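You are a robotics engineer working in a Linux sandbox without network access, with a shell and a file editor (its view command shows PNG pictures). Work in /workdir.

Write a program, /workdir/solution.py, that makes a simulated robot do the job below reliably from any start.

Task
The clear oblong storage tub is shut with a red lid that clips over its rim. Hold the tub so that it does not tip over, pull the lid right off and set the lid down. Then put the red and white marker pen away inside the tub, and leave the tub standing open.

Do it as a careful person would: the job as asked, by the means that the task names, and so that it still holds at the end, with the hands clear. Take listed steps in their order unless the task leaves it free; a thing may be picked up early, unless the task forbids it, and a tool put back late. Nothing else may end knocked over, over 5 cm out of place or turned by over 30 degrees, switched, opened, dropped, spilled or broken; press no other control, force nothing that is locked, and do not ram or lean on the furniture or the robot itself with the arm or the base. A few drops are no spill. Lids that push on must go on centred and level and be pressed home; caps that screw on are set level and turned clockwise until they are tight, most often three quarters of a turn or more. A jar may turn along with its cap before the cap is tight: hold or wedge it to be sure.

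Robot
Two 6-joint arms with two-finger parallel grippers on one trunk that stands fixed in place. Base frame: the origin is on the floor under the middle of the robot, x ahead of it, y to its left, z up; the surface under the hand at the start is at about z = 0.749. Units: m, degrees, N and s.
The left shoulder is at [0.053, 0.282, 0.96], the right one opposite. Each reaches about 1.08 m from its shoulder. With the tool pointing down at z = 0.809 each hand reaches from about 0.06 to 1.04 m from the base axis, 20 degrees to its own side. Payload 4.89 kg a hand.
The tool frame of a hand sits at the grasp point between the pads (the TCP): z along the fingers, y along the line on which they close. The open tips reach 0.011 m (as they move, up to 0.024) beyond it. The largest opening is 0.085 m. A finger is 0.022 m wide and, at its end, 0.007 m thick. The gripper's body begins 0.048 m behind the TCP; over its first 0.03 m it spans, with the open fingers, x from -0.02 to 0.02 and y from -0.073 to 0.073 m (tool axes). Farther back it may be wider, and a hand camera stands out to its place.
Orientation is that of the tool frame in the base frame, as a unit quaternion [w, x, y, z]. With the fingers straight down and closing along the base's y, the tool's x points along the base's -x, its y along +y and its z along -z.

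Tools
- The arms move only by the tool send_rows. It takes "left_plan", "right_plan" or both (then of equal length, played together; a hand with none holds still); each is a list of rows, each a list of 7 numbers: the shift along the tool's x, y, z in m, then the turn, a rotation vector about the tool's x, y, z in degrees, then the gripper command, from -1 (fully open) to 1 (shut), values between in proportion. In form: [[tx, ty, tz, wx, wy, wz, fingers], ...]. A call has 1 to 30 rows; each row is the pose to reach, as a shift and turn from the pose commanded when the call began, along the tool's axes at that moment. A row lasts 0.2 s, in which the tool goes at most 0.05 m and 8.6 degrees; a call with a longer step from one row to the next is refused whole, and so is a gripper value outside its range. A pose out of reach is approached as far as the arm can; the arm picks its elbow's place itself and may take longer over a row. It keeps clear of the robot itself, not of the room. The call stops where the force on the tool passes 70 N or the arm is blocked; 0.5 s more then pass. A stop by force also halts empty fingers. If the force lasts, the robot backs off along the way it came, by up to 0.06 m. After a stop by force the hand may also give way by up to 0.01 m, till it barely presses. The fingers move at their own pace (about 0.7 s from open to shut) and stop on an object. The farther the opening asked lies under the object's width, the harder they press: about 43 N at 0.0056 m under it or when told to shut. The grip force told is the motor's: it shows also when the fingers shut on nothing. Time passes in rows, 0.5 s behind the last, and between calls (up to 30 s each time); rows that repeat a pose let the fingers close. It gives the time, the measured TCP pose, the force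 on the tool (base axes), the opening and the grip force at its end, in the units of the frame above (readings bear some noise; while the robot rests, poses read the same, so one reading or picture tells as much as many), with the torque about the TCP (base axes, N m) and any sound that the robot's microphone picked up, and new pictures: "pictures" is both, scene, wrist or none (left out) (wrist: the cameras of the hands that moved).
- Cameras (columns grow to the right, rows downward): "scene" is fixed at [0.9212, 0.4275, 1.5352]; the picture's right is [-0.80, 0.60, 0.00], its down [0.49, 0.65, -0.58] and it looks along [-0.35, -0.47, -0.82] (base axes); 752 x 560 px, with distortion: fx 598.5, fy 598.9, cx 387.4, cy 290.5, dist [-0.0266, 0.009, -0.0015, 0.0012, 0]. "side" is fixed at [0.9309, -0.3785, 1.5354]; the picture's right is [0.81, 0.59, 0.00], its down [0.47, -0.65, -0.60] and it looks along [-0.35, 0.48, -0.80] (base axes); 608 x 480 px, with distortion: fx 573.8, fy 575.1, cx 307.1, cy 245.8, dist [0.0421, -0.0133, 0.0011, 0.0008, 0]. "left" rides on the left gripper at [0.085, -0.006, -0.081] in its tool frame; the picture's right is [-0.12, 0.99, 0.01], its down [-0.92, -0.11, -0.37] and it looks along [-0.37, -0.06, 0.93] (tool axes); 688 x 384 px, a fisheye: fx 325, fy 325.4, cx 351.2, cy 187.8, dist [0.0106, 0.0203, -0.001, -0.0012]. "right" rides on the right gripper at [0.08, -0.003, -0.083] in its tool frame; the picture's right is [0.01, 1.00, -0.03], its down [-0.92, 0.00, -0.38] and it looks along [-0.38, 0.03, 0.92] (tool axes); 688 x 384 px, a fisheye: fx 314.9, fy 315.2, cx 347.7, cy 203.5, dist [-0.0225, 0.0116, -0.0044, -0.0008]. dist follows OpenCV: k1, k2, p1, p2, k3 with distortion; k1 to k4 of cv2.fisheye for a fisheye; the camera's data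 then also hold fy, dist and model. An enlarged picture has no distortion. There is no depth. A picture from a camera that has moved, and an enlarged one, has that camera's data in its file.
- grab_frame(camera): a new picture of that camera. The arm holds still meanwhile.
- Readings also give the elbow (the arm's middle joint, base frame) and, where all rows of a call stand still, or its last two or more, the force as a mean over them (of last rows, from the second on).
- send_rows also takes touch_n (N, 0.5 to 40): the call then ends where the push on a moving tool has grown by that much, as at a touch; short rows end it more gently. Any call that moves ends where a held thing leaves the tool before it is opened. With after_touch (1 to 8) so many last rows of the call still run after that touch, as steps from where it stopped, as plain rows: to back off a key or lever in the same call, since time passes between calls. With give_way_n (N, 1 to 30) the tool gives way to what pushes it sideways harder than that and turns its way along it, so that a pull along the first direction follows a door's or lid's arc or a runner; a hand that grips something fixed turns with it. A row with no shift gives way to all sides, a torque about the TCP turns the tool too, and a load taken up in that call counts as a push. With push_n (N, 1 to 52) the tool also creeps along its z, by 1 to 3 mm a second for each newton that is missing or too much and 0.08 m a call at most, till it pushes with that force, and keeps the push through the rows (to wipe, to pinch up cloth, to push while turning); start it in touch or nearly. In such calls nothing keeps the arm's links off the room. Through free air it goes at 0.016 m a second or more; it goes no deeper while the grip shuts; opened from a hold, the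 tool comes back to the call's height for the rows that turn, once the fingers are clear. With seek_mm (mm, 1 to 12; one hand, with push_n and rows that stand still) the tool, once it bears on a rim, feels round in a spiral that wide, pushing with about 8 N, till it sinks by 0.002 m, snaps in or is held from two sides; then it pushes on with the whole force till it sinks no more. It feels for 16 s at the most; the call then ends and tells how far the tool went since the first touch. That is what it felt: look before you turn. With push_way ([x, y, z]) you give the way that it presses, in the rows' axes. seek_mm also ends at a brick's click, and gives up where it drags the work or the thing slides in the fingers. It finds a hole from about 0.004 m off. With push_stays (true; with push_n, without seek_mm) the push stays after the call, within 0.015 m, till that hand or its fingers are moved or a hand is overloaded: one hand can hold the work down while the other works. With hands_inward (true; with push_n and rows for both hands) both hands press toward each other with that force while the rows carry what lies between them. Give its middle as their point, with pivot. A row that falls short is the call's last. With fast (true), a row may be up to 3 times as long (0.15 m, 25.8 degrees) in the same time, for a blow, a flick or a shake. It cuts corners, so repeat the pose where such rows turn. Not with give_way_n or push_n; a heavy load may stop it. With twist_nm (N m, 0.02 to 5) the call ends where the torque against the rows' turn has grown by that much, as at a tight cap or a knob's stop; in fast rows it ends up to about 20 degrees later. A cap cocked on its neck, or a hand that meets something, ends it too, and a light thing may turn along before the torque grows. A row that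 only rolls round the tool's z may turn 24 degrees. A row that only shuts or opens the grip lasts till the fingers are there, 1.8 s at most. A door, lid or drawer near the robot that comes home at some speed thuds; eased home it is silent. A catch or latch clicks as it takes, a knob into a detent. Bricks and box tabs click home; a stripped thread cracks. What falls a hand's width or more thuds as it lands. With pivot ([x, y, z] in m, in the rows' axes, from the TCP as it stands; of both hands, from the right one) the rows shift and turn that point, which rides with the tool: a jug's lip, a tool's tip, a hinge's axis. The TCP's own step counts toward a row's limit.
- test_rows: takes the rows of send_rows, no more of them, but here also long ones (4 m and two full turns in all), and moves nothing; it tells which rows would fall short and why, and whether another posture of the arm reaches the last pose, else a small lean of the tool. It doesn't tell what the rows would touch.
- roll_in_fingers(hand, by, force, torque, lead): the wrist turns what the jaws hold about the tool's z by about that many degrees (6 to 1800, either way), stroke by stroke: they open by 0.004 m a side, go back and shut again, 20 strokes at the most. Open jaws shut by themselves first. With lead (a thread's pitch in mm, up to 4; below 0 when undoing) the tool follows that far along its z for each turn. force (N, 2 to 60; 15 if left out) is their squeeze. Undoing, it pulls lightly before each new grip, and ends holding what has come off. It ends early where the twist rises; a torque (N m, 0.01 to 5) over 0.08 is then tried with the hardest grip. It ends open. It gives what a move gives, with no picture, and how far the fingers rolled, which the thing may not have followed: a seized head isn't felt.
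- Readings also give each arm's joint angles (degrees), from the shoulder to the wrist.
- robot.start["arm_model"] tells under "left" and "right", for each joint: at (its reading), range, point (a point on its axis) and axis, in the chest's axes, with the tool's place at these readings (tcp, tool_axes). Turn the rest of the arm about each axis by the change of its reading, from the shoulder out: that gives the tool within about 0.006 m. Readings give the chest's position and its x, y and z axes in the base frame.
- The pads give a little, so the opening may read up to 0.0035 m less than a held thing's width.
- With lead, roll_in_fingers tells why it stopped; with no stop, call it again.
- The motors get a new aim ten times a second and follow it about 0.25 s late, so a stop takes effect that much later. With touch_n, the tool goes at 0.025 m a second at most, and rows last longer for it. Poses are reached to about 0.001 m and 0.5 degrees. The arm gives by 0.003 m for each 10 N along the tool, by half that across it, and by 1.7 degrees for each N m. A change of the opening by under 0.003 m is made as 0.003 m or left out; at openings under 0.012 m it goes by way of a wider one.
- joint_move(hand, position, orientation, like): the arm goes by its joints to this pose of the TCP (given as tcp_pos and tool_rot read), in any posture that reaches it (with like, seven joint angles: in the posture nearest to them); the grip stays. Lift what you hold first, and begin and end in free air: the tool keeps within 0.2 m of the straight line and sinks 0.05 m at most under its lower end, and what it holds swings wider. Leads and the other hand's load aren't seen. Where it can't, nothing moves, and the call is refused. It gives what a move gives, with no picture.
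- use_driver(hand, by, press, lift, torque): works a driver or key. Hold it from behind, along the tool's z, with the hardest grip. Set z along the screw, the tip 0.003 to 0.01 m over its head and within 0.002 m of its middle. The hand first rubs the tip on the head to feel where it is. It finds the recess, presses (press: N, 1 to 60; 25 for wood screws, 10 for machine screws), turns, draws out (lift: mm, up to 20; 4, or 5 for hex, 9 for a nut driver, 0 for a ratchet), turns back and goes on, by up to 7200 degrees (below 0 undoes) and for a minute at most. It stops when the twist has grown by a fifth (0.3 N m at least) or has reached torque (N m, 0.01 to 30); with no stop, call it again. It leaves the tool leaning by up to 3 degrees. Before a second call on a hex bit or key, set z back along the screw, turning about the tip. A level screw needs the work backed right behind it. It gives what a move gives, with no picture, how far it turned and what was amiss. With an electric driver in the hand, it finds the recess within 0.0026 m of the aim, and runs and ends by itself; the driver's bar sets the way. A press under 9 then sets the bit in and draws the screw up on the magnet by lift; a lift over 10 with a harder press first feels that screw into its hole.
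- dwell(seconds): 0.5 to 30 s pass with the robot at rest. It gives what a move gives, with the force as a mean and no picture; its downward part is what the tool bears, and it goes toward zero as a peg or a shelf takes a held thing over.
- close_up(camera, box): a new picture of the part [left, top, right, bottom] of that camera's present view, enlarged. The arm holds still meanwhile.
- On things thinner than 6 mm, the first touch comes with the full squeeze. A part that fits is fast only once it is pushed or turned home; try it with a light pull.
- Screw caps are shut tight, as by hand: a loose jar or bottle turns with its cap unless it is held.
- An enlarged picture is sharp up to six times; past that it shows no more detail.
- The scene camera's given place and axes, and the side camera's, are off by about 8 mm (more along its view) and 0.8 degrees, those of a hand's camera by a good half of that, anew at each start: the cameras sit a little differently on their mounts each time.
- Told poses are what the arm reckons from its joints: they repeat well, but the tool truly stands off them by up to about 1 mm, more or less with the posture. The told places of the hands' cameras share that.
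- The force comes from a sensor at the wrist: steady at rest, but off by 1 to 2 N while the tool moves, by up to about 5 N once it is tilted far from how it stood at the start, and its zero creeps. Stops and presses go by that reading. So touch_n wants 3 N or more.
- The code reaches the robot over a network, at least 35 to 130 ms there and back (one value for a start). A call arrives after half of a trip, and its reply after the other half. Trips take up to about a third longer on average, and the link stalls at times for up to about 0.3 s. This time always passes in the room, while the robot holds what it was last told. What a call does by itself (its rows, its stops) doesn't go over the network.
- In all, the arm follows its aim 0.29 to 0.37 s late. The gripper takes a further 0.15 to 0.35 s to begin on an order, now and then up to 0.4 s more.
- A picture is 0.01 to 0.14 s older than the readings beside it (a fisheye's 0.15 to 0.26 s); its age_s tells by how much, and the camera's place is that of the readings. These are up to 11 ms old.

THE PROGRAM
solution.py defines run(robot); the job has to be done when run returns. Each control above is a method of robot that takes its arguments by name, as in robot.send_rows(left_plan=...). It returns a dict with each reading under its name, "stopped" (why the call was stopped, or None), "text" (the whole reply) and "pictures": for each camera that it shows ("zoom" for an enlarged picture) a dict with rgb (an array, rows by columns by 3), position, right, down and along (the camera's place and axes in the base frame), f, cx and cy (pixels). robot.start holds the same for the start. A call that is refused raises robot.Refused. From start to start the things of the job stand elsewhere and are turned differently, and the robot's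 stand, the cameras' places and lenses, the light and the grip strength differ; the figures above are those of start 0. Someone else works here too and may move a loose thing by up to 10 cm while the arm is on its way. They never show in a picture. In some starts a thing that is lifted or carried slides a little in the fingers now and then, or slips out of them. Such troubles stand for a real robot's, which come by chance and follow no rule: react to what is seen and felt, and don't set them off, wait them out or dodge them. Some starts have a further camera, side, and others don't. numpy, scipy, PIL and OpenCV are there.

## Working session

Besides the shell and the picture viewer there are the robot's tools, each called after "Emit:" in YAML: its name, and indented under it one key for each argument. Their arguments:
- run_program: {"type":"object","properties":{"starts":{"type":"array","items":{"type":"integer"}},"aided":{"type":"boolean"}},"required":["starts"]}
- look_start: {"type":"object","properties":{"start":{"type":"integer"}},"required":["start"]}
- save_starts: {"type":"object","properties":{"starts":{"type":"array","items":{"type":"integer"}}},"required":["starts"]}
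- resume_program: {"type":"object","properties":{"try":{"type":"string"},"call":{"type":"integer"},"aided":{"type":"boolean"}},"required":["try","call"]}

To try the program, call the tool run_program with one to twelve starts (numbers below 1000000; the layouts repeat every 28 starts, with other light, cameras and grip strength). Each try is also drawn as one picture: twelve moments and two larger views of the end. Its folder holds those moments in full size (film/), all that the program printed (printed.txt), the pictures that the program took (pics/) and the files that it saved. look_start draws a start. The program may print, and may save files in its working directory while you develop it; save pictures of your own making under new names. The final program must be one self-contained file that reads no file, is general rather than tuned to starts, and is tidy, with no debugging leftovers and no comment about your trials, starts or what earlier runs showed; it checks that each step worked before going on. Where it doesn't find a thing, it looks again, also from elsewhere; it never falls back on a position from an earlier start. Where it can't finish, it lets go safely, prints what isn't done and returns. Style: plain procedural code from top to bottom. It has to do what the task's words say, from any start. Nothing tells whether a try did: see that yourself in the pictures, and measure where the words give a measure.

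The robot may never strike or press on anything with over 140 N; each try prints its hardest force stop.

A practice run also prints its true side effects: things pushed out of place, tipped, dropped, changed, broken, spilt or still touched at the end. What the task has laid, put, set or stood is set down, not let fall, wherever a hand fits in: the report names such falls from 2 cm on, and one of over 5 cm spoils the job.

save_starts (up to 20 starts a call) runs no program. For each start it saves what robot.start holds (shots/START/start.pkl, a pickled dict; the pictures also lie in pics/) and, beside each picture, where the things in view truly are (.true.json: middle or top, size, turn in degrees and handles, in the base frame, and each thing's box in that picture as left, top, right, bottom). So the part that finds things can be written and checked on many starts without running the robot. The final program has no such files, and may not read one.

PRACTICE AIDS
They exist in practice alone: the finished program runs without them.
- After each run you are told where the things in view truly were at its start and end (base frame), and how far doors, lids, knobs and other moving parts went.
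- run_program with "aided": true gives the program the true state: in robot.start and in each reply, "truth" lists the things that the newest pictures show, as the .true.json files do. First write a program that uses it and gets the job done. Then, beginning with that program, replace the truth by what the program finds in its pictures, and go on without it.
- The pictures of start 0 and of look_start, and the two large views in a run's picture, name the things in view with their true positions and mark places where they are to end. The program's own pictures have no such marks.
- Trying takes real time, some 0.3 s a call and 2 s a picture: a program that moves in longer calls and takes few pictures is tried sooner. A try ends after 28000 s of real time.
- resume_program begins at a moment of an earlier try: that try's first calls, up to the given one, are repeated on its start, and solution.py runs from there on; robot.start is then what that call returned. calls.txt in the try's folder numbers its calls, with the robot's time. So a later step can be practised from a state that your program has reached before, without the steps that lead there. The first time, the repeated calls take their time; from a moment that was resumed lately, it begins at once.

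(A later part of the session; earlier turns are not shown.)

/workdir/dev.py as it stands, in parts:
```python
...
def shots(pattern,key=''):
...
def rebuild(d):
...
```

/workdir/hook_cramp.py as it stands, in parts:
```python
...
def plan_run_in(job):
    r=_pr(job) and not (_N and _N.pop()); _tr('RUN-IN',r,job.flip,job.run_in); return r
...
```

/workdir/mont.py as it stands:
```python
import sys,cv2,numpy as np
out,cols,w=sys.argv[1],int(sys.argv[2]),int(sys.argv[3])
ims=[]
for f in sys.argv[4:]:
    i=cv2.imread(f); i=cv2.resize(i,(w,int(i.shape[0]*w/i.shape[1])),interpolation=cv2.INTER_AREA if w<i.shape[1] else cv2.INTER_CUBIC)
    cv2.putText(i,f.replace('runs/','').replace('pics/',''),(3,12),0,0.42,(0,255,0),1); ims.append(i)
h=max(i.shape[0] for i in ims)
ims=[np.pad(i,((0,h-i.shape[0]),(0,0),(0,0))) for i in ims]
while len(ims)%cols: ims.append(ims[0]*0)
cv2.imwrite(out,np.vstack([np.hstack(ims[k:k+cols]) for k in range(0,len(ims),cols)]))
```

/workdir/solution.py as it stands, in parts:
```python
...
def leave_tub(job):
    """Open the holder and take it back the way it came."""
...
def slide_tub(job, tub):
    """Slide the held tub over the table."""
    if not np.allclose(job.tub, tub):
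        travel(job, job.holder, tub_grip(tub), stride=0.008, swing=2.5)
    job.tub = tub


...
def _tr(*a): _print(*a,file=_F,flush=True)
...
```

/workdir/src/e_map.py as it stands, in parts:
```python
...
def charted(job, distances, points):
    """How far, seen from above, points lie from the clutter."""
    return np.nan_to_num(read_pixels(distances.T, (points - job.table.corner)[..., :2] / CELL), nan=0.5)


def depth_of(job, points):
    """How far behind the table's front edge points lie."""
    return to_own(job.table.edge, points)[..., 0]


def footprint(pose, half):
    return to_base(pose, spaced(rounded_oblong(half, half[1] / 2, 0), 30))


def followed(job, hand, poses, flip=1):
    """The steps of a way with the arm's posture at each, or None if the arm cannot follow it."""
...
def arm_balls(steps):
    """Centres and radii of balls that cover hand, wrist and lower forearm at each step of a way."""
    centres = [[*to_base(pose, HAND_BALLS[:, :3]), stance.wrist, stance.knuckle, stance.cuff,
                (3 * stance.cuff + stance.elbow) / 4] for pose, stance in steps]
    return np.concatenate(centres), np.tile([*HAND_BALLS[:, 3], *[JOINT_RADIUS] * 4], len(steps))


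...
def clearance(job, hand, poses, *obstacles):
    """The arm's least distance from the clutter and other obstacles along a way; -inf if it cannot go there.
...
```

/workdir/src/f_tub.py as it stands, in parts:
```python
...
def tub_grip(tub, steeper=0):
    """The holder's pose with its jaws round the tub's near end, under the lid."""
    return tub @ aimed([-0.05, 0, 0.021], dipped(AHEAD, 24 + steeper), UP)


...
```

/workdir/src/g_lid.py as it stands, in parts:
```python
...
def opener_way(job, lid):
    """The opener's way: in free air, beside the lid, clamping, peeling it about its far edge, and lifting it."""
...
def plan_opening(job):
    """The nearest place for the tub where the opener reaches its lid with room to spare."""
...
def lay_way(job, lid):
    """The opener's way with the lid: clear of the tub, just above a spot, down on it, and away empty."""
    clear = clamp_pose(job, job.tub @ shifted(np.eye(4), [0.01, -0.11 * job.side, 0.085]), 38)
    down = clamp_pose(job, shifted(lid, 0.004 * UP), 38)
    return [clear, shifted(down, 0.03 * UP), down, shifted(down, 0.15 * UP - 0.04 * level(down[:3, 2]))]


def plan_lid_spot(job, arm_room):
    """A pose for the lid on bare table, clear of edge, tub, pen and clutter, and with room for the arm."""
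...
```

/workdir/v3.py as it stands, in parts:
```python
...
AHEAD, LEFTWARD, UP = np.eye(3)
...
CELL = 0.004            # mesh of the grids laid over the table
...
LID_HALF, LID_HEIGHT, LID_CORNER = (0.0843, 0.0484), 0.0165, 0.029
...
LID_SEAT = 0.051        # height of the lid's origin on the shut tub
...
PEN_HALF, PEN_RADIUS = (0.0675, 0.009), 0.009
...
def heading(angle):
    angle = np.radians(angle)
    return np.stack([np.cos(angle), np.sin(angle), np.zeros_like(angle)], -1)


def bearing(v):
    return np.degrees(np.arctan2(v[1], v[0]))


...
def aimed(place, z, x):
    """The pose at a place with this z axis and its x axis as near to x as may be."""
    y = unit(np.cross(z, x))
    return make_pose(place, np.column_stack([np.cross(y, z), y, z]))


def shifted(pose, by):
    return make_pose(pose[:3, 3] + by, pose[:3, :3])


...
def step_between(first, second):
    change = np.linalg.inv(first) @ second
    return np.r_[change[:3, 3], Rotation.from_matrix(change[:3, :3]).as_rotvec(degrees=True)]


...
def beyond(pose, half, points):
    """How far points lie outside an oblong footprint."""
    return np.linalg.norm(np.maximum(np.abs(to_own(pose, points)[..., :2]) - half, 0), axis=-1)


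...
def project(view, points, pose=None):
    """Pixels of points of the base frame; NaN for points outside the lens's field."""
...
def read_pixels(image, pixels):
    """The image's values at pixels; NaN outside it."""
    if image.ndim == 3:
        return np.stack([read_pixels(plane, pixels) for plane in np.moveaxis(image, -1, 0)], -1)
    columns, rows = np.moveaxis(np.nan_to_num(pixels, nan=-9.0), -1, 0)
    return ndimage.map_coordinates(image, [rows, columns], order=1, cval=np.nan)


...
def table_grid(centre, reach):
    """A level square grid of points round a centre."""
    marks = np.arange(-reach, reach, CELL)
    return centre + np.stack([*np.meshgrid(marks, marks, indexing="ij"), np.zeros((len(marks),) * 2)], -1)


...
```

Emit:
run_program:
  starts: [23,51,79,37]
  aided: true

```text
start 23: the program ran to its end; ended at 268 s after 137 calls; force stops 0; side effects: none; picture: runs/040_start23/film.png
truly, at the start (base frame, m): trimmings tub middle [0.527, 0.623, 0.779], turned 9.0 degrees; marker pen middle [0.552, 0.303, 0.757], turned -14.0 degrees; lid middle [0.527, 0.623, 0.808], turned 9.0 degrees; small spray bottle trigger middle [0.68, 0.298, 0.929], turned to -0.0 degrees (shut 0.0, open 20.0); hand vacuum power button middle [0.725, -0.069, 0.9], slid to -0.0 (shut 0.0, open 0.002); hand vacuum middle [0.728, 0.011, 0.824], turned -92.0 degrees; small spray bottle middle [0.7, 0.275, 0.861], turned -49.0 degrees; box lid middle [0.746, 0.437, 0.841], turned -140.0 degrees; gift box middle [0.746, 0.437, 0.795], turned -140.0 degrees; gold sequin jar cap middle [0.796, 0.57, 0.822], turned -77.0 degrees; gold sequin jar middle [0.796, 0.57, 0.786], turned -77.0 degrees
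truly, at the end (base frame, m): trimmings tub middle [0.554, 0.549, 0.779], turned 9.0 degrees; marker pen middle [0.555, 0.551, 0.761], turned -170.0 degrees; small spray bottle trigger middle [0.68, 0.298, 0.929], turned to -0.0 degrees (shut 0.0, open 20.0); small spray bottle middle [0.7, 0.275, 0.861], turned -49.0 degrees; box lid middle [0.746, 0.437, 0.841], turned -140.0 degrees; lid middle [0.542, 0.176, 0.762], turned -5.0 degrees
truly, parts that move: small spray bottle trigger turns from 0 (shut) to 20 (open) degrees: -0 at the start, -0 to -0 on the way, -0 at the end; hand vacuum power button slides from 0 (shut) to 2 (open) mm: -0 at the start, -0 to -0 on the way, -0 at the end; kitchen scale tare button slides from 0 (shut) to 2 (open) mm: -0 at the start, -0 to -0 on the way, -0 at the end; ink pad lid turns from 0 (shut) to 178 (open) degrees: -0 at the start, -0 to -0 on the way, -0 at the end
The lid lies on the table, and the pen is inside the open tub.

start 51: the program ran to its end; ended at 258 s after 139 calls; force stops 0; side effects: none; picture: runs/040_start51/film.png
truly, at the start (base frame, m): trimmings tub middle [0.527, 0.623, 0.779], turned 9.0 degrees; marker pen middle [0.552, 0.303, 0.757], turned -14.0 degrees; lid middle [0.527, 0.623, 0.808], turned 9.0 degrees; small spray bottle trigger middle [0.68, 0.298, 0.929], turned to -0.0 degrees (shut 0.0, open 20.0); hand vacuum power button middle [0.725, -0.069, 0.9], slid to -0.0 (shut 0.0, open 0.002)
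truly, at the end (base frame, m): trimmings tub middle [0.551, 0.55, 0.779], turned 9.0 degrees; marker pen middle [0.551, 0.551, 0.761], turned 10.0 degrees; small spray bottle trigger middle [0.68, 0.298, 0.929], turned to -0.0 degrees (shut 0.0, open 20.0); small spray bottle middle [0.7, 0.275, 0.861], turned -49.0 degrees; lid middle [0.537, 0.175, 0.762], turned -4.0 degrees; box lid middle [0.746, 0.437, 0.841], turned -140.0 degrees
truly, parts that move: small spray bottle trigger turns from 0 (shut) to 20 (open) degrees: -0 at the start, -0 to -0 on the way, -0 at the end; hand vacuum power button slides from 0 (shut) to 2 (open) mm: -0 at the start, -0 to -0 on the way, -0 at the end; glue gun trigger slides from 0 (shut) to 11 (open) mm: -0 at the start, -0 to -0 on the way, -0 at the end; glue gun power key slides from 0 (shut) to 2 (open) mm: -0 at the start, -0 to -0 on the way, -0 at the end; ink pad lid turns from 0 (shut) to 178 (open) degrees: -0 at the start, -0 to -0 on the way, -0 at the end; kitchen scale tare button slides from 0 (shut) to 2 (open) mm: -0 at the start, -0 to -0 on the way, -0 at the end; top pedestal drawer slides from 0 (shut) to 455 (open) mm: 0 at the start, 0 to 0 on the way, 0 at the end
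The lid lies on the table, and the pen is inside the open tub.

start 79: the program ran to its end; ended at 223 s after 123 calls; force stops 0; side effects: none; picture: runs/040_start79/film.png
truly, at the start (base frame, m): trimmings tub middle [0.527, 0.623, 0.779], turned 9.0 degrees; marker pen middle [0.552, 0.303, 0.757], turned -14.0 degrees; lid middle [0.527, 0.623, 0.808], turned 9.0 degrees; small spray bottle trigger middle [0.68, 0.298, 0.929], turned to -0.0 degrees (shut 0.0, open 20.0); hand vacuum power button middle [0.725, -0.069, 0.9], slid to -0.0 (shut 0.0, open 0.002); hand vacuum middle [0.728, 0.011, 0.824], turned -92.0 degrees; box lid middle [0.746, 0.437, 0.841], turned -140.0 degrees; small spray bottle middle [0.7, 0.275, 0.861], turned -49.0 degrees; gift box middle [0.746, 0.437, 0.795], turned -140.0 degrees; gold sequin jar cap middle [0.796, 0.57, 0.822], turned -77.0 degrees; gold sequin jar middle [0.796, 0.57, 0.786], turned -77.0 degrees
truly, at the end (base frame, m): trimmings tub middle [0.516, 0.543, 0.779], turned 8.0 degrees; marker pen middle [0.517, 0.55, 0.761], turned 9.0 degrees; small spray bottle trigger middle [0.68, 0.298, 0.929], turned to -0.0 degrees (shut 0.0, open 20.0); lid middle [0.537, 0.194, 0.762], turned -2.0 degrees; small spray bottle middle [0.7, 0.275, 0.861], turned -49.0 degrees; box lid middle [0.746, 0.437, 0.841], turned -140.0 degrees
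truly, parts that move: small spray bottle trigger turns from 0 (shut) to 20 (open) degrees: -0 at the start, -0 to -0 on the way, -0 at the end; hand vacuum power button slides from 0 (shut) to 2 (open) mm: -0 at the start, -0 to -0 on the way, -0 at the end; top pedestal drawer slides from 0 (shut) to 455 (open) mm: 0 at the start, 0 to 0 on the way, 0 at the end; kitchen scale tare button slides from 0 (shut) to 2 (open) mm: -0 at the start, -0 to -0 on the way, -0 at the end
The lid lies on the table, and the pen is inside the open tub.

start 37: the program ran to its end; ended at 253 s after 123 calls; force stops 0; side effects: none; picture: runs/040_start37/film.png
truly, at the start (base frame, m): trimmings tub middle [0.572, 0.601, 0.771], turned -3.0 degrees; marker pen middle [0.584, 0.317, 0.75], turned -7.0 degrees; hand vacuum power button middle [0.729, -0.086, 0.893], slid to -0.0 (shut 0.0, open 0.002); small spray bottle trigger middle [0.73, 0.269, 0.921], turned to -0.0 degrees (shut 0.0, open 20.0); lid middle [0.572, 0.601, 0.8], turned -3.0 degrees; hand vacuum middle [0.709, -0.009, 0.817], turned -76.0 degrees; small spray bottle middle [0.755, 0.252, 0.853], turned -33.0 degrees
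truly, at the end (base frame, m): trimmings tub middle [0.591, 0.5, 0.771], turned -3.0 degrees; marker pen middle [0.592, 0.501, 0.754], turned 177.0 degrees; small spray bottle trigger middle [0.73, 0.269, 0.921], turned to -0.0 degrees (shut 0.0, open 20.0)
truly, parts that move: hand vacuum power button slides from 0 (shut) to 2 (open) mm: -0 at the start, -0 to -0 on the way, -0 at the end; small spray bottle trigger turns from 0 (shut) to 20 (open) degrees: -0 at the start, -0 to -0 on the way, -0 at the end; top pedestal drawer slides from 0 (shut) to 455 (open) mm: 0 at the start, 0 to 0 on the way, 0 at the end; kitchen scale tare button slides from 0 (shut) to 2 (open) mm: -0 at the start, -0 to -0 on the way, -0 at the end; ink pad lid turns from 0 (shut) to 178 (open) degrees: -0 at the start, -0 to -0 on the way, -0 at the end; glue gun trigger slides from 0 (shut) to 11 (open) mm: -0 at the start, -0 to -0 on the way, -0 at the end; glue gun power key slides from 0 (shut) to 2 (open) mm: -0 at the start, -0 to -0 on the way, -0 at the end
The lid lies on the table, and the pen is inside the open tub.
```

```bash
cd /workdir && for n in 23 51 79 37; do echo == $n; grep -A200 "DEV MOVED" runs/040_start$n/trace.txt | grep "DEV\|RUN-IN\|fit lid\|nudge.*move\|CHOICE reach the\|close_in.*STOP" | sed 's/\[ *-\?0\.00[^]]*\] |/|/' | cut -c1-150; done; grep "edge\|CHOICE" runs/017_start30/trace.txt
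```

```text
== 23
DEV MOVED TUB 0.08000000000000002
     fit lid 3 [0.5163 0.545  0.8046] yaw 8.7 pitch 0.0 share 0.99 | true [0.516, 0.543, 0.808] 9.0 tilt 0 z [0.799, 0.816]
RUN-IN False -1 (0.055, 24)
38 hold_tub/hold_tub/nudge_tub/move l t 68.8 [0.4027, 0.528, 0.7991] F [2.0, 0.0, -0.5] w 0.0176  
39 hold_tub/hold_tub/nudge_tub/move l t 72.6 [0.4574, 0.5357, 0.7978] F [1.4, -0.6, -0.7] w 0.0176  
40 hold_tub/hold_tub/nudge_tub/travel/move l t 76.5 [0.402, 0.5279, 0.9184] F [1.8, -0.1, -0.7] w 0.0176  
     fit lid 3 [0.5526 0.5509 0.8043] yaw 9.2 pitch 0.0 share 1.00 | true [0.553, 0.549, 0.808] 9.0 tilt 0 z [0.799, 0.816]
RUN-IN True -1 (0.055, 12)
     fit lid 4 [0.5526 0.5503 0.7998] yaw 9.2 pitch 0.0 share 0.99 | true [0.553, 0.549, 0.808] 9.0 tilt 0 z [0.799, 0.816]
     fit lid 5 [0.5525 0.5502 0.7996] yaw 9.2 pitch 0.0 share 0.72 | true [0.553, 0.549, 0.808] 9.0 tilt 0 z [0.799, 0.816]
     fit lid 6 [0.5525 0.5501 0.7996] yaw 9.1 pitch 0.0 share 0.73 | true [0.553, 0.549, 0.808] 9.0 tilt 0 z [0.799, 0.816]
     CHOICE reach the lid with the other hand [0.04, 0.0, -5.0] room 0.021 0.0s
== 51
DEV MOVED TUB 0.08000000000000002
     fit lid 3 [0.5154 0.5435 0.8022] yaw 8.5 pitch 0.0 share 0.98 | true [0.516, 0.543, 0.808] 8.0 tilt 0 z [0.799, 0.816]
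RUN-IN False -1 (0.055, 24)
38 hold_tub/hold_tub/nudge_tub/move l t 66.6 [0.4019, 0.5262, 0.7996] F [-0.2, -0.2, 0.5] w 0.0179  
39 hold_tub/hold_tub/nudge_tub/move l t 70.4 [0.4561, 0.5351, 0.7961] F [-0.4, -0.6, -0.1] w 0.0179  
40 hold_tub/hold_tub/nudge_tub/travel/move l t 74.2 [0.4017, 0.5258, 0.9157] F [0.1, -0.3, -0.7] w 0.0179  
     fit lid 3 [0.55   0.5493 0.802 ] yaw 8.8 pitch 0.0 share 0.99 | true [0.55, 0.548, 0.808] 9.0 tilt 0 z [0.799, 0.816]
RUN-IN True -1 (0.055, 12)
     fit lid 4 [0.55   0.5489 0.8   ] yaw 8.8 pitch 0.0 share 1.00 | true [0.55, 0.548, 0.808] 9.0 tilt 0 z [0.799, 0.816]
     fit lid 5 [0.5501 0.5488 0.7998] yaw 8.8 pitch 0.0 share 0.92 | true [0.55, 0.548, 0.808] 9.0 tilt 0 z [0.799, 0.816]
     fit lid 6 [0.5501 0.5488 0.7997] yaw 8.7 pitch 0.0 share 0.86 | true [0.55, 0.548, 0.808] 9.0 tilt 0 z [0.799, 0.816]
     CHOICE reach the lid with the other hand [0.02, 0.0, -10.0] room 0.027 0.0s
== 79
DEV MOVED TUB 0.08000000000000002
     fit lid 3 [0.5156 0.5431 0.7989] yaw 9.3 pitch 0.0 share 1.00 | true [0.516, 0.543, 0.808] 9.0 tilt 0 z [0.799, 0.816]
RUN-IN True -1 (0.055, 24)
     fit lid 4 [0.5156 0.5431 0.798 ] yaw 9.3 pitch 0.0 share 1.00 | true [0.516, 0.543, 0.808] 9.0 tilt 0 z [0.799, 0.816]
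     fit lid 5 [0.5156 0.5431 0.7977] yaw 9.3 pitch 0.0 share 0.87 | true [0.516, 0.543, 0.808] 9.0 tilt 0 z [0.799, 0.816]
     fit lid 6 [0.5155 0.5431 0.7984] yaw 9.3 pitch 0.0 share 0.87 | true [0.516, 0.543, 0.808] 9.0 tilt 0 z [0.799, 0.816]
     CHOICE reach the lid with the other hand [0.0, 0.0, -10.0] room 0.034 0.0s
== 37
DEV MOVED TUB 0.1
     fit lid 3 [0.5562 0.5033 0.7922] yaw -3.0 pitch 0.0 share 0.99 | true [0.557, 0.502, 0.8] -3.0 tilt 0 z [0.792, 0.809]
RUN-IN False -1 (0.055, 12)
38 hold_tub/hold_tub/nudge_tub/move l t 70.1 [0.4406, 0.5098, 0.7866] F [0.1, 0.8, 1.0] w 0.0185  
39 hold_tub/hold_tub/nudge_tub/move l t 74.0 [0.4963, 0.5065, 0.7857] F [0.3, 1.1, 0.9] w 0.0185  
40 hold_tub/hold_tub/nudge_tub/travel/move l t 78.0 [0.4413, 0.5093, 0.9064] F [-0.1, 0.6, 0.4] w 0.0185  
     fit lid 3 [0.5902 0.5017 0.7911] yaw 176.9 pitch 0.0 share 1.00 | true [0.59, 0.5, 0.8] -3.0 tilt 0 z [0.792, 0.809]
RUN-IN True -1 (0.055, 0)
     fit lid 4 [0.5901 0.5013 0.791 ] yaw -3.0 pitch 0.0 share 0.98 | true [0.59, 0.5, 0.8] -3.0 tilt 0 z [0.792, 0.809]
     fit lid 5 [0.5901 0.5013 0.7911] yaw -2.9 pitch 0.0 share 0.87 | true [0.59, 0.5, 0.8] -3.0 tilt 0 z [0.792, 0.809]
     fit lid 6 [0.5902 0.5013 0.7911] yaw -2.9 pitch 0.0 share 0.86 | true [0.59, 0.5, 0.8] -3.0 tilt 0 z [0.792, 0.809]
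     CHOICE reach the lid with the other hand [0.0, 0.0, -35.0] room 0.029 0.1s
     edge [0.7992 0.3197 0.7556] yaw -39.9 pitch 0.0 tub depth 0.082
     CHOICE reach the lid with the other hand [0. 0. 0.] room 0.036 0.0s
     CHOICE set the lid down [  0.42   0.1  -75.  ] room 0.021 1.5s
     CHOICE reach the pen [1 0 0] room 0.063 0.0s
     CHOICE bring the pen to the tub [1] room 0.077 0.0s
```

```bash
cd /workdir && ls runs/017_start30/film | head -20; python mont.py /tmp/m.png 2 600 runs/017_start30/film/00_0s.png runs/017_start30/chart.png
```

```text
00_0s.png
01_1s.png
02_20s.png
03_33s.png
04_44s.png
05_58s.png
06_73s.png
07_87s.png
08_100s.png
09_117s.png
10_145s.png
11_158s.png
```

View /tmp/m.png

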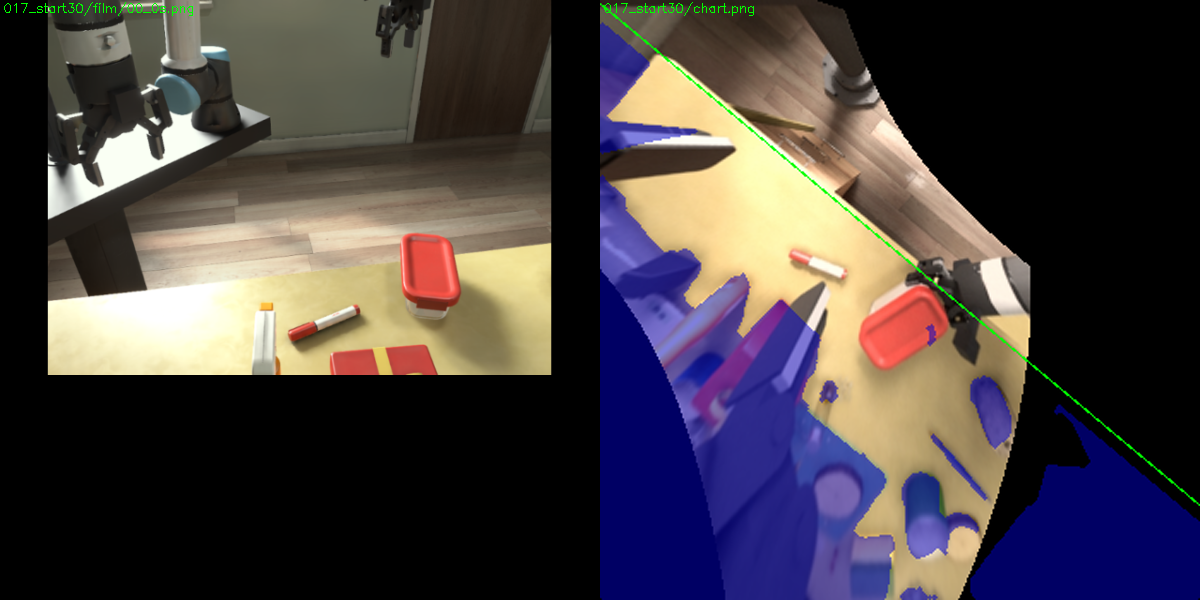

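```bash
cd /workdir && cat > t13.py <<'EOF'
from dev import *
job=rebuild('017_start30'); z=job.tub[2,3]
for x,y,yaw in (.83,.19,-45),(.85,.18,-59),(.85,.19,-54):
    job.tub=job.home=aimed(np.array([x,y,z]),UP,heading(yaw)); print(plan_run_in(job),job.flip,'pen',beyond(job.tub,LID_HALF,footprint(job.pen,PEN_HALF)).min(),'any',charted(job,job.table.from_any,footprint(job.tub,LID_HALF)).min(),'depth',depth_of(job,job.tub[:3,3]))
    t=plan_opening(job); print('  step',step_between(job.home,t)); job.tub=t
    print('  open',[round(clearance(job,'right',[p]),3) for p in opener_way(job,shifted(t,LID_SEAT*UP))])
    centres, radii = arm_balls(followed(job, job.holder, [tub_grip(job.tub)], job.flip)); ob=lambda points: (cdist(points, centres) - radii).min(1)
    lid=plan_lid_spot(job,lambda lid: clearance(job, 'right', lay_way(job, lid), ob))
    print('  lay',lid[:3,3],bearing(lid[:3,0]),[(round(clearance(job,'right',[p]),3),round(clearance(job,'right',[p],ob),3)) for p in lay_way(job,lid)])
EOF
python t13.py 2>&1 | sed 's/np.float64//g'
```

```text
True -1 pen 0.0076646375404307646 any 0.07624055838933877 depth 0.1055889993442142
  step [-0.  0.  0.  0.  0. 15.]
  open [(0.004), (0.01), (-0.001), (-0.0), (0.001), (0.003), (0.005), (0.004)]
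  lay [ 0.6913 -0.0837  0.762 ] -9.000000000000007 [((-0.021), (-0.021)), ((-0.046), (-0.046)), ((-0.043), (-0.043)), ((0.001), (0.001))]
True -1 pen 0.013571965297151573 any 0.053102128934343774 depth 0.12742512248385202
  step [ 0.  0.  0.  0.  0. 25.]
  open [(0.002), (0.006), (-0.005), (-0.005), (-0.004), (-0.003), (-0.002), (-0.003)]
  lay [ 0.6865 -0.0736  0.762 ] -9.000000000000007 [((-0.018), (-0.018)), ((-0.035), (-0.035)), ((-0.032), (-0.032)), ((0.001), (0.001))]
True -1 pen 0.020296434921008466 any 0.06282862335434891 depth 0.12113191857335363
  step [ 0.  0.  0.  0.  0. 20.]
  open [(0.006), (0.006), (-0.0), (0.001), (0.002), (0.003), (0.003), (-0.006)]
  lay [ 0.6914 -0.0676  0.762 ] -9.000000000000007 [((-0.014), (-0.014)), ((-0.035), (-0.035)), ((-0.032), (-0.032)), ((0.001), (0.001))]
```

```bash
cd /workdir && cat > t13.py <<'EOF'
from dev import *
job=rebuild('017_start30'); z=job.tub[2,3]; print(job.table.edge[:3,3],bearing(job.table.edge[:3,0]),job.tub[:3,3],bearing(job.tub[:3,0]))
for x,y in (.863,.267),(.83,.19),(.85,.18):
  for yaw in range(-85,-10,10):
    t=aimed(np.array([x,y,z]),UP,heading(yaw)); job.tub=t; w=opener_way(job,shifted(t,LID_SEAT*UP))
    print(x,y,yaw,round(clearance(job,'right',w),3),[round(clearance(job,'right',[p]),3) for p in w[:3]],round(clearance(job,'right',lay_way(job,t)[:1]),3))
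EOF
python t13.py 2>&1 | sed 's/np.float64//g'
```

```text
[0.7983 0.3186 0.756 ] -39.00000000000001 [0.862 0.267 0.756] -57.00000000000001
0.863 0.267 -85 -inf [(0.073), (0.156), (0.174)] 0.122
0.863 0.267 -75 0.045 [(0.048), (0.116), (0.142)] 0.072
0.863 0.267 -65 0.018 [(0.05), (0.081), (0.105)] 0.027
0.863 0.267 -55 -0.002 [(0.04), (0.059), (0.068)] -0.002
0.863 0.267 -45 -0.006 [(0.038), (0.053), (0.033)] -0.001
0.863 0.267 -35 -0.016 [(0.038), (0.033), (0.003)] 0.022
0.863 0.267 -25 -0.044 [(0.005), (-0.011), (-0.02)] -0.025
0.863 0.267 -15 -inf [(0.015), (-0.051), (-0.039)] -0.073
0.83 0.19 -85 0.027 [(0.058), (0.082), (0.099)] 0.052
0.83 0.19 -75 -0.004 [(0.017), (0.04), (0.067)] -0.0
0.83 0.19 -65 -0.034 [(-0.004), (0.005), (0.043)] -0.05
0.83 0.19 -55 -0.033 [(-0.004), (-0.01), (0.031)] -0.048
0.83 0.19 -45 -0.032 [(-0.002), (0.001), (0.037)] -0.046
0.83 0.19 -35 -0.023 [(0.001), (0.018), (0.017)] -0.032
0.83 0.19 -25 -0.019 [(0.008), (-0.007), (-0.019)] -0.008
0.83 0.19 -15 -0.053 [(0.021), (-0.039), (-0.053)] -0.051
0.85 0.18 -85 0.025 [(0.057), (0.077), (0.097)] 0.042
0.85 0.18 -75 -0.005 [(0.015), (0.037), (0.068)] -0.009
0.85 0.18 -65 -0.033 [(-0.004), (0.008), (0.047)] -0.051
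0.85 0.18 -55 -0.034 [(-0.004), (0.0), (0.041)] -0.049
0.85 0.18 -45 -0.027 [(-0.002), (0.013), (0.037)] -0.039
0.85 0.18 -35 -0.01 [(0.002), (0.009), (-0.002)] -0.02
0.85 0.18 -25 -0.038 [(0.009), (-0.023), (-0.038)] -0.024
0.85 0.18 -15 -0.076 [(0.022), (-0.054), (-0.076)] -0.067
```

```bash
cd /workdir && ls -d runs/*_start2 runs/*_start30 runs/*_start58 runs/*_start86; grep "CHOICE reach the lid\|CHOICE set the" runs/*_start58/trace.txt runs/*_start86/trace.txt runs/02*_start30/trace.txt| cut -c1-150; cat > t14.py <<'EOF'
from dev import *
ims=[]
for d in sys.argv[1:]:
    job=rebuild(d); v=[s for s in shots(d,'chart_strip')][0].view; g=table_grid(job.tub[:3,3],0.7); tb=job.table
    im=np.uint8(np.nan_to_num(read_pixels(v.colour,project(v,g))))[:,:,::-1].copy()
    m=tb.from_big<0; im[m]=im[m]//2+np.uint8([100,0,0])
    for st in followed(job,'right',opener_way(job,shifted(job.tub,LID_SEAT*UP)))[::2]:
        for c,r in zip(*arm_balls([st])):
            if c[2]-job.tub[2,3]-r<0.25: p=((c-tb.corner)[:2]/CELL).astype(int); cv2.circle(im,(int(p[1]),int(p[0])),int(r/CELL),(0,200,0),1)
    ims.append(cv2.resize(im,None,fx=2,fy=2))
cv2.imwrite('/tmp/m.png',np.hstack(ims))
EOF
python t14.py 017_start30 $(ls -d runs/*_start86 | tail -1 | cut -c6-)
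```

```text
runs/013_start2
runs/015_start2
runs/017_start30
runs/022_start58
runs/024_start86
runs/022_start58/trace.txt:     CHOICE reach the lid with the other hand [0. 0. 0.] room 0.039 0.0s
runs/022_start58/trace.txt:     CHOICE set the lid down [  0.38   0.12 -45.  ] room 0.020 0.7s
runs/024_start86/trace.txt:     CHOICE reach the lid with the other hand [0.0, 0.0, 0.0] room 0.062 0.0s
runs/024_start86/trace.txt:     CHOICE set the lid down [0.4, 0.11, -60.0] room 0.026 1.3sgrep: runs/02*_start30/trace.txt: No such file or directory
```

View /tmp/m.png

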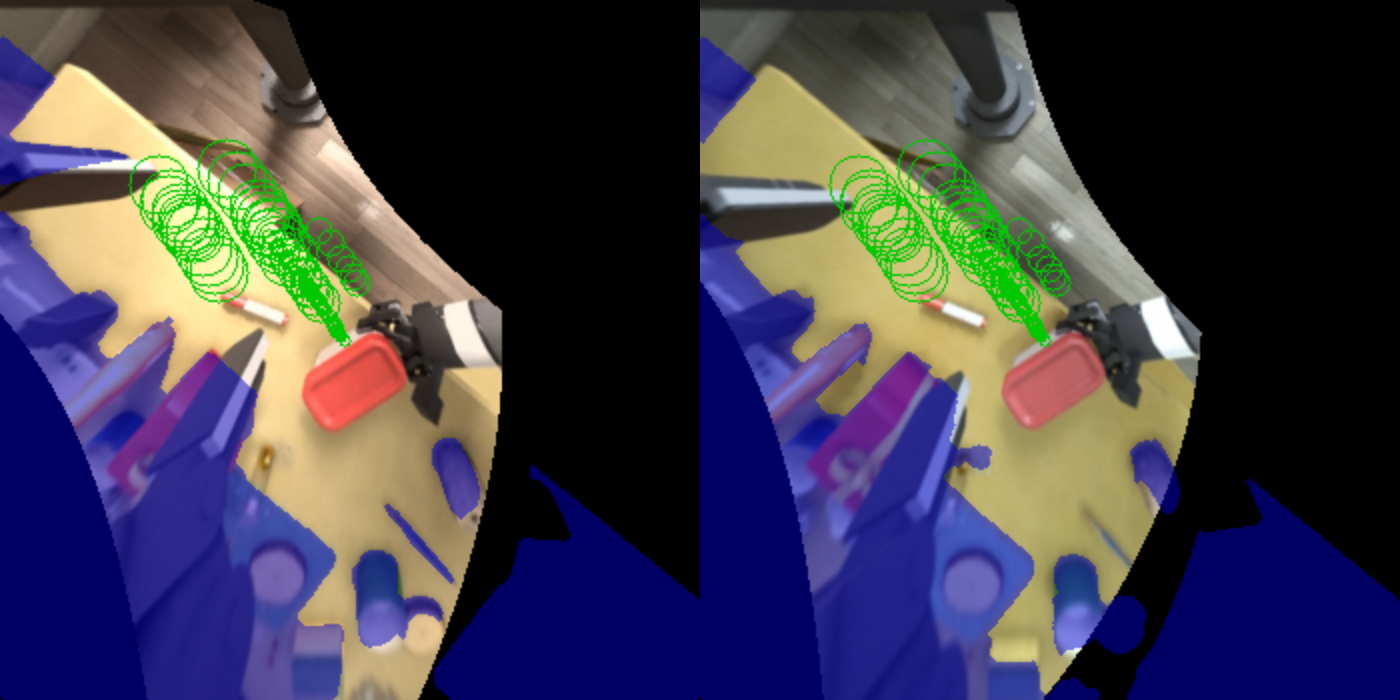

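```bash
cd /workdir && for f in runs/02[4-9]*/trace.txt runs/03*/trace.txt runs/04*/trace.txt; do echo $(echo $f | cut -d/ -f2) $(grep -h "CHOICE reach the lid\|CHOICE set the" $f | head -2 | sed 's/.*\[/[/; s/room//; s/[0-9.]*s$//'); done | awk 'NF>1' | sed 's/_start/\//; s/\.0,/,/g; s/\.0\]/]/g' | column -c 200
```

```text
bash: column: command not found
```

```bash
cd /workdir && for f in runs/02[4-9]*/trace.txt runs/03*/trace.txt runs/04*/trace.txt; do echo $(echo $f | cut -d/ -f2) $(grep -h "CHOICE reach the lid\|CHOICE set the" $f | head -2 | sed 's/.*\[/[/; s/room//; s/[0-9.]*s$//'); done | awk 'NF>1' | sed 's/_start/\//; s/\.0,/,/g; s/\.0\]/]/g; s/, /,/g' | paste - - -
```

```text
024/56 [0,0,0] 0.031 [0.38,0.1,-75] 0.020	024/69 [0,0,-5] 0.032 [0.42,0.11,-60] 0.020	024/86 [0,0,0] 0.062 [0.4,0.11,-60] 0.026
024/88 [0,0,-5] 0.033 [0.4,0.14,-60] 0.022	025/62 [0,0,-5] 0.027 [0.48,0.13,-75] 0.024	025/63 [0,0,-20] 0.020 [0.36,0.12,-60] 0.024
025/64 [0,0,-15] 0.027 [0.36,0.1,-90] 0.028	025/67 [0,0,0] 0.044 [0.46,0.19,-90] 0.022	025/68 [0,0,-5] 0.031 [0.2,0.12,-45] 0.027
026/62 [0,0,-5] 0.028 [0.48,0.13,-75] 0.023	026/65 [0.06,0,-20] 0.020 [0.4,0.11,-60] 0.021	026/68 [0,0,-5] 0.029 [0.2,0.12,-45] 0.027
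026/85 [0,0,-5] 0.020 [0.54,0.1,-75] 0.023	026/87 [0,0,0] 0.020 [0.22,0.12,-45] 0.020	026/89 [0,0,0] 0.036 [0.48,0.12,-75] 0.021
028/17 [0,0,0] 0.054 [0.28,0.12,-30] 0.022	029/17 [0,0,0] 0.053 [0.28,0.12,-30] 0.022	029/45 [0,0,0] 0.048 [0.28,0.12,-30] 0.021
029/65 [0.06,0,-25] 0.034 [0.4,0.11,-60] 0.022	029/93 [0.06,0,-20] 0.020 [0.4,0.11,-60] 0.021	030/17 [0,0,0] 0.056 [0.28,0.12,-30] 0.022
030/45 [0,0,0] 0.057 [0.28,0.12,-30] 0.022	030/73 [0,0,0] 0.050 [0.28,0.12,-30] 0.022	032/19 [0,0,-15] 0.017 [0.3,0.12,-45] 0.020
033/19 [0,0,-15] 0.014	033/47 [0,0,-15] 0.012 [0.3,0.12,-45] 0.020	033/50 [0,0,-10] 0.026 [0.38,0.11,-60] 0.024
033/75 [0,0,-15] 0.016 [0.3,0.12,-30] 0.021	036/19 [0.02,0,-15] 0.016 [0.28,0.12,-45] 0.024	036/42 [0,0,-5] 0.027 [0.62,0.08,-90] 0.022
036/43 [0,0,-10] 0.024 [0.28,0.18,-45] 0.022	036/44 [0,0,-25] 0.024 [0.34,0.12,-45] 0.023	036/46 [0,0,-10] 0.027 [0.16,0.12,0] 0.026
036/48 [0,0,0] 0.039 [0.52,0.14,-90] 0.025	036/49 [0,0,-5] 0.029 [0.42,0.1,-75] 0.023	039/23 [0.08,0,-10] 0.042 [0.36,0.12,0] 0.024
039/27 [0.1,0,0] 0.029 [0.18,0.12,0] 0.026	040/23 [0.04,0,-5] 0.021 [0.34,0.12,0] 0.023	040/37 [0,0,-35] 0.029 [0.46,0.12,0] 0.026
040/51 [0.02,0,-10] 0.027 [0.36,0.12,0] 0.026	040/79 [0,0,-10] 0.034 [0.36,0.12,0] 0.021	
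```

```bash
cd /workdir && cat > hook_far.py <<'EOF'
def _PLAN(g): return []
_ht,_pr=hold_tub,plan_run_in
_N=[1]
def plan_run_in(job):
    r=_pr(job)
    if _N: job.flip=_N.pop()
    _tr('RUN-IN',r,job.flip,job.run_in); return r
def hold_tub(job):
    _ht(job); lid=job.lid
    new=shifted(job.tub,np.array([0.09,-0.01,0]))
    slide_tub(job,new); leave_tub(job); _tr('DEV MOVED TUB'); job.lid=lid
    _ht(job)
EOF
cat src/*.py hook_far.py > solution.py
```

```text
(no output)
```

Emit:
run_program:
  starts: [48,58,50]
  aided: true

```text
start 48: the program ran to its end; ended at 91 s after 47 calls; force stops 0; side effects: none; picture: runs/041_start48/film.png
truly, at the start (base frame, m): trimmings tub middle [0.87, 0.08, 0.789], turned -66.0 degrees; marker pen middle [0.588, -0.135, 0.767], turned -69.0 degrees; small spray bottle trigger middle [0.746, -0.285, 0.939], turned to -0.0 degrees (shut 0.0, open 20.0); small spray bottle middle [0.761, -0.312, 0.871], turned -62.0 degrees; hand vacuum power button middle [0.52, -0.545, 0.91], slid to -0.0 (shut 0.0, open 0.002); box lid middle [0.871, -0.199, 0.851], turned -110.0 degrees; hand vacuum middle [0.581, -0.493, 0.834], turned -140.0 degrees; lid middle [0.87, 0.08, 0.818], turned -66.0 degrees; gift box middle [0.871, -0.199, 0.805], turned -110.0 degrees
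truly, at the end (base frame, m): trimmings tub middle [0.917, 0.075, 0.789], turned -66.0 degrees; marker pen middle [0.588, -0.135, 0.767], turned -69.0 degrees; lid middle [0.917, 0.075, 0.818], turned -66.0 degrees; hand vacuum power button middle [0.52, -0.545, 0.91], slid to -0.0 (shut 0.0, open 0.002); ball of twine middle [1.201, 0.183, 0.794], turned -157.0 degrees; gold sequin jar cap middle [0.978, -0.121, 0.832], turned 166.0 degrees; gold sequin jar middle [0.978, -0.121, 0.797], turned 166.0 degrees; box lid middle [0.871, -0.199, 0.851], turned -110.0 degrees; gift box middle [0.871, -0.199, 0.805], turned -110.0 degrees; hand vacuum middle [0.581, -0.493, 0.834], turned -140.0 degrees
truly, parts that move: small spray bottle trigger turns from 0 (shut) to 20 (open) degrees: -0 at the start, -0 to -0 on the way, -0 at the end; hand vacuum power button slides from 0 (shut) to 2 (open) mm: -0 at the start, -0 to -0 on the way, -0 at the end
Stopped, because the left hand did not get where it was sent. Not done: holding the tub, pulling the lid off, setting the lid down, putting the pen into the tub.

start 58: the program ran to its end; ended at 222 s after 108 calls; force stops 0; side effects: none; picture: runs/041_start58/film.png
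truly, at the start (base frame, m): trimmings tub middle [0.863, 0.267, 0.786], turned -57.0 degrees; marker pen middle [0.773, 0.077, 0.765], turned -112.0 degrees; small spray bottle trigger middle [0.819, -0.095, 0.936], turned to -0.0 degrees (shut 0.0, open 20.0); hand vacuum power button middle [0.635, -0.431, 0.908], slid to -0.0 (shut 0.0, open 0.002); small spray bottle middle [0.84, -0.118, 0.868], turned -47.0 degrees; lid middle [0.863, 0.267, 0.815], turned -57.0 degrees; hand vacuum middle [0.685, -0.369, 0.832], turned -129.0 degrees
truly, at the end (base frame, m): trimmings tub middle [0.955, 0.256, 0.786], turned -56.0 degrees; marker pen middle [0.958, 0.256, 0.769], turned 123.0 degrees; hand vacuum power button middle [0.635, -0.431, 0.908], slid to -0.0 (shut 0.0, open 0.002); hand vacuum middle [0.685, -0.369, 0.832], turned -129.0 degrees
truly, parts that move: small spray bottle trigger turns from 0 (shut) to 20 (open) degrees: -0 at the start, -0 to -0 on the way, -0 at the end; hand vacuum power button slides from 0 (shut) to 2 (open) mm: -0 at the start, -0 to -0 on the way, -0 at the end; kitchen scale tare button slides from 0 (shut) to 2 (open) mm: -0 at the start, -0 to -0 on the way, -0 at the end
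The lid lies on the table, and the pen is inside the open tub.

start 50: the program ran to its end; ended at 241 s after 143 calls; force stops 0; side effects: trimmings tub tipped; trimmings tub was pushed out of place; picture: runs/041_start50/film.png
truly, at the start (base frame, m): trimmings tub middle [0.889, 0.055, 0.782], turned -51.0 degrees; marker pen middle [0.821, -0.125, 0.761], turned -175.0 degrees; small spray bottle trigger middle [0.761, -0.318, 0.932], turned to -0.0 degrees (shut 0.0, open 20.0); small spray bottle middle [0.791, -0.321, 0.865], turned -6.0 degrees; hand vacuum power button middle [0.557, -0.579, 0.904], slid to -0.0 (shut 0.0, open 0.002); hand vacuum middle [0.595, -0.508, 0.828], turned -118.0 degrees; box lid middle [0.93, -0.283, 0.844], turned -163.0 degrees; kitchen scale tare button middle [0.792, -0.512, 0.771], slid to -0.0 (shut 0.0, open 0.002)
truly, at the end (base frame, m): trimmings tub middle [1.068, 0.057, 0.794], turned -74.0 degrees; marker pen middle [0.821, -0.125, 0.761], turned -175.0 degrees; hand vacuum power button middle [0.557, -0.579, 0.904], slid to -0.0 (shut 0.0, open 0.002)
truly, parts that move: small spray bottle trigger turns from 0 (shut) to 20 (open) degrees: -0 at the start, -0 to -0 on the way, -0 at the end; hand vacuum power button slides from 0 (shut) to 2 (open) mm: -0 at the start, -0 to -0 on the way, -0 at the end; kitchen scale tare button slides from 0 (shut) to 2 (open) mm: -0 at the start, -0 to -0 on the way, -0 at the end
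Stopped, because the lid was not seen clearly. Not done: setting the lid down, putting the pen into the tub.
```

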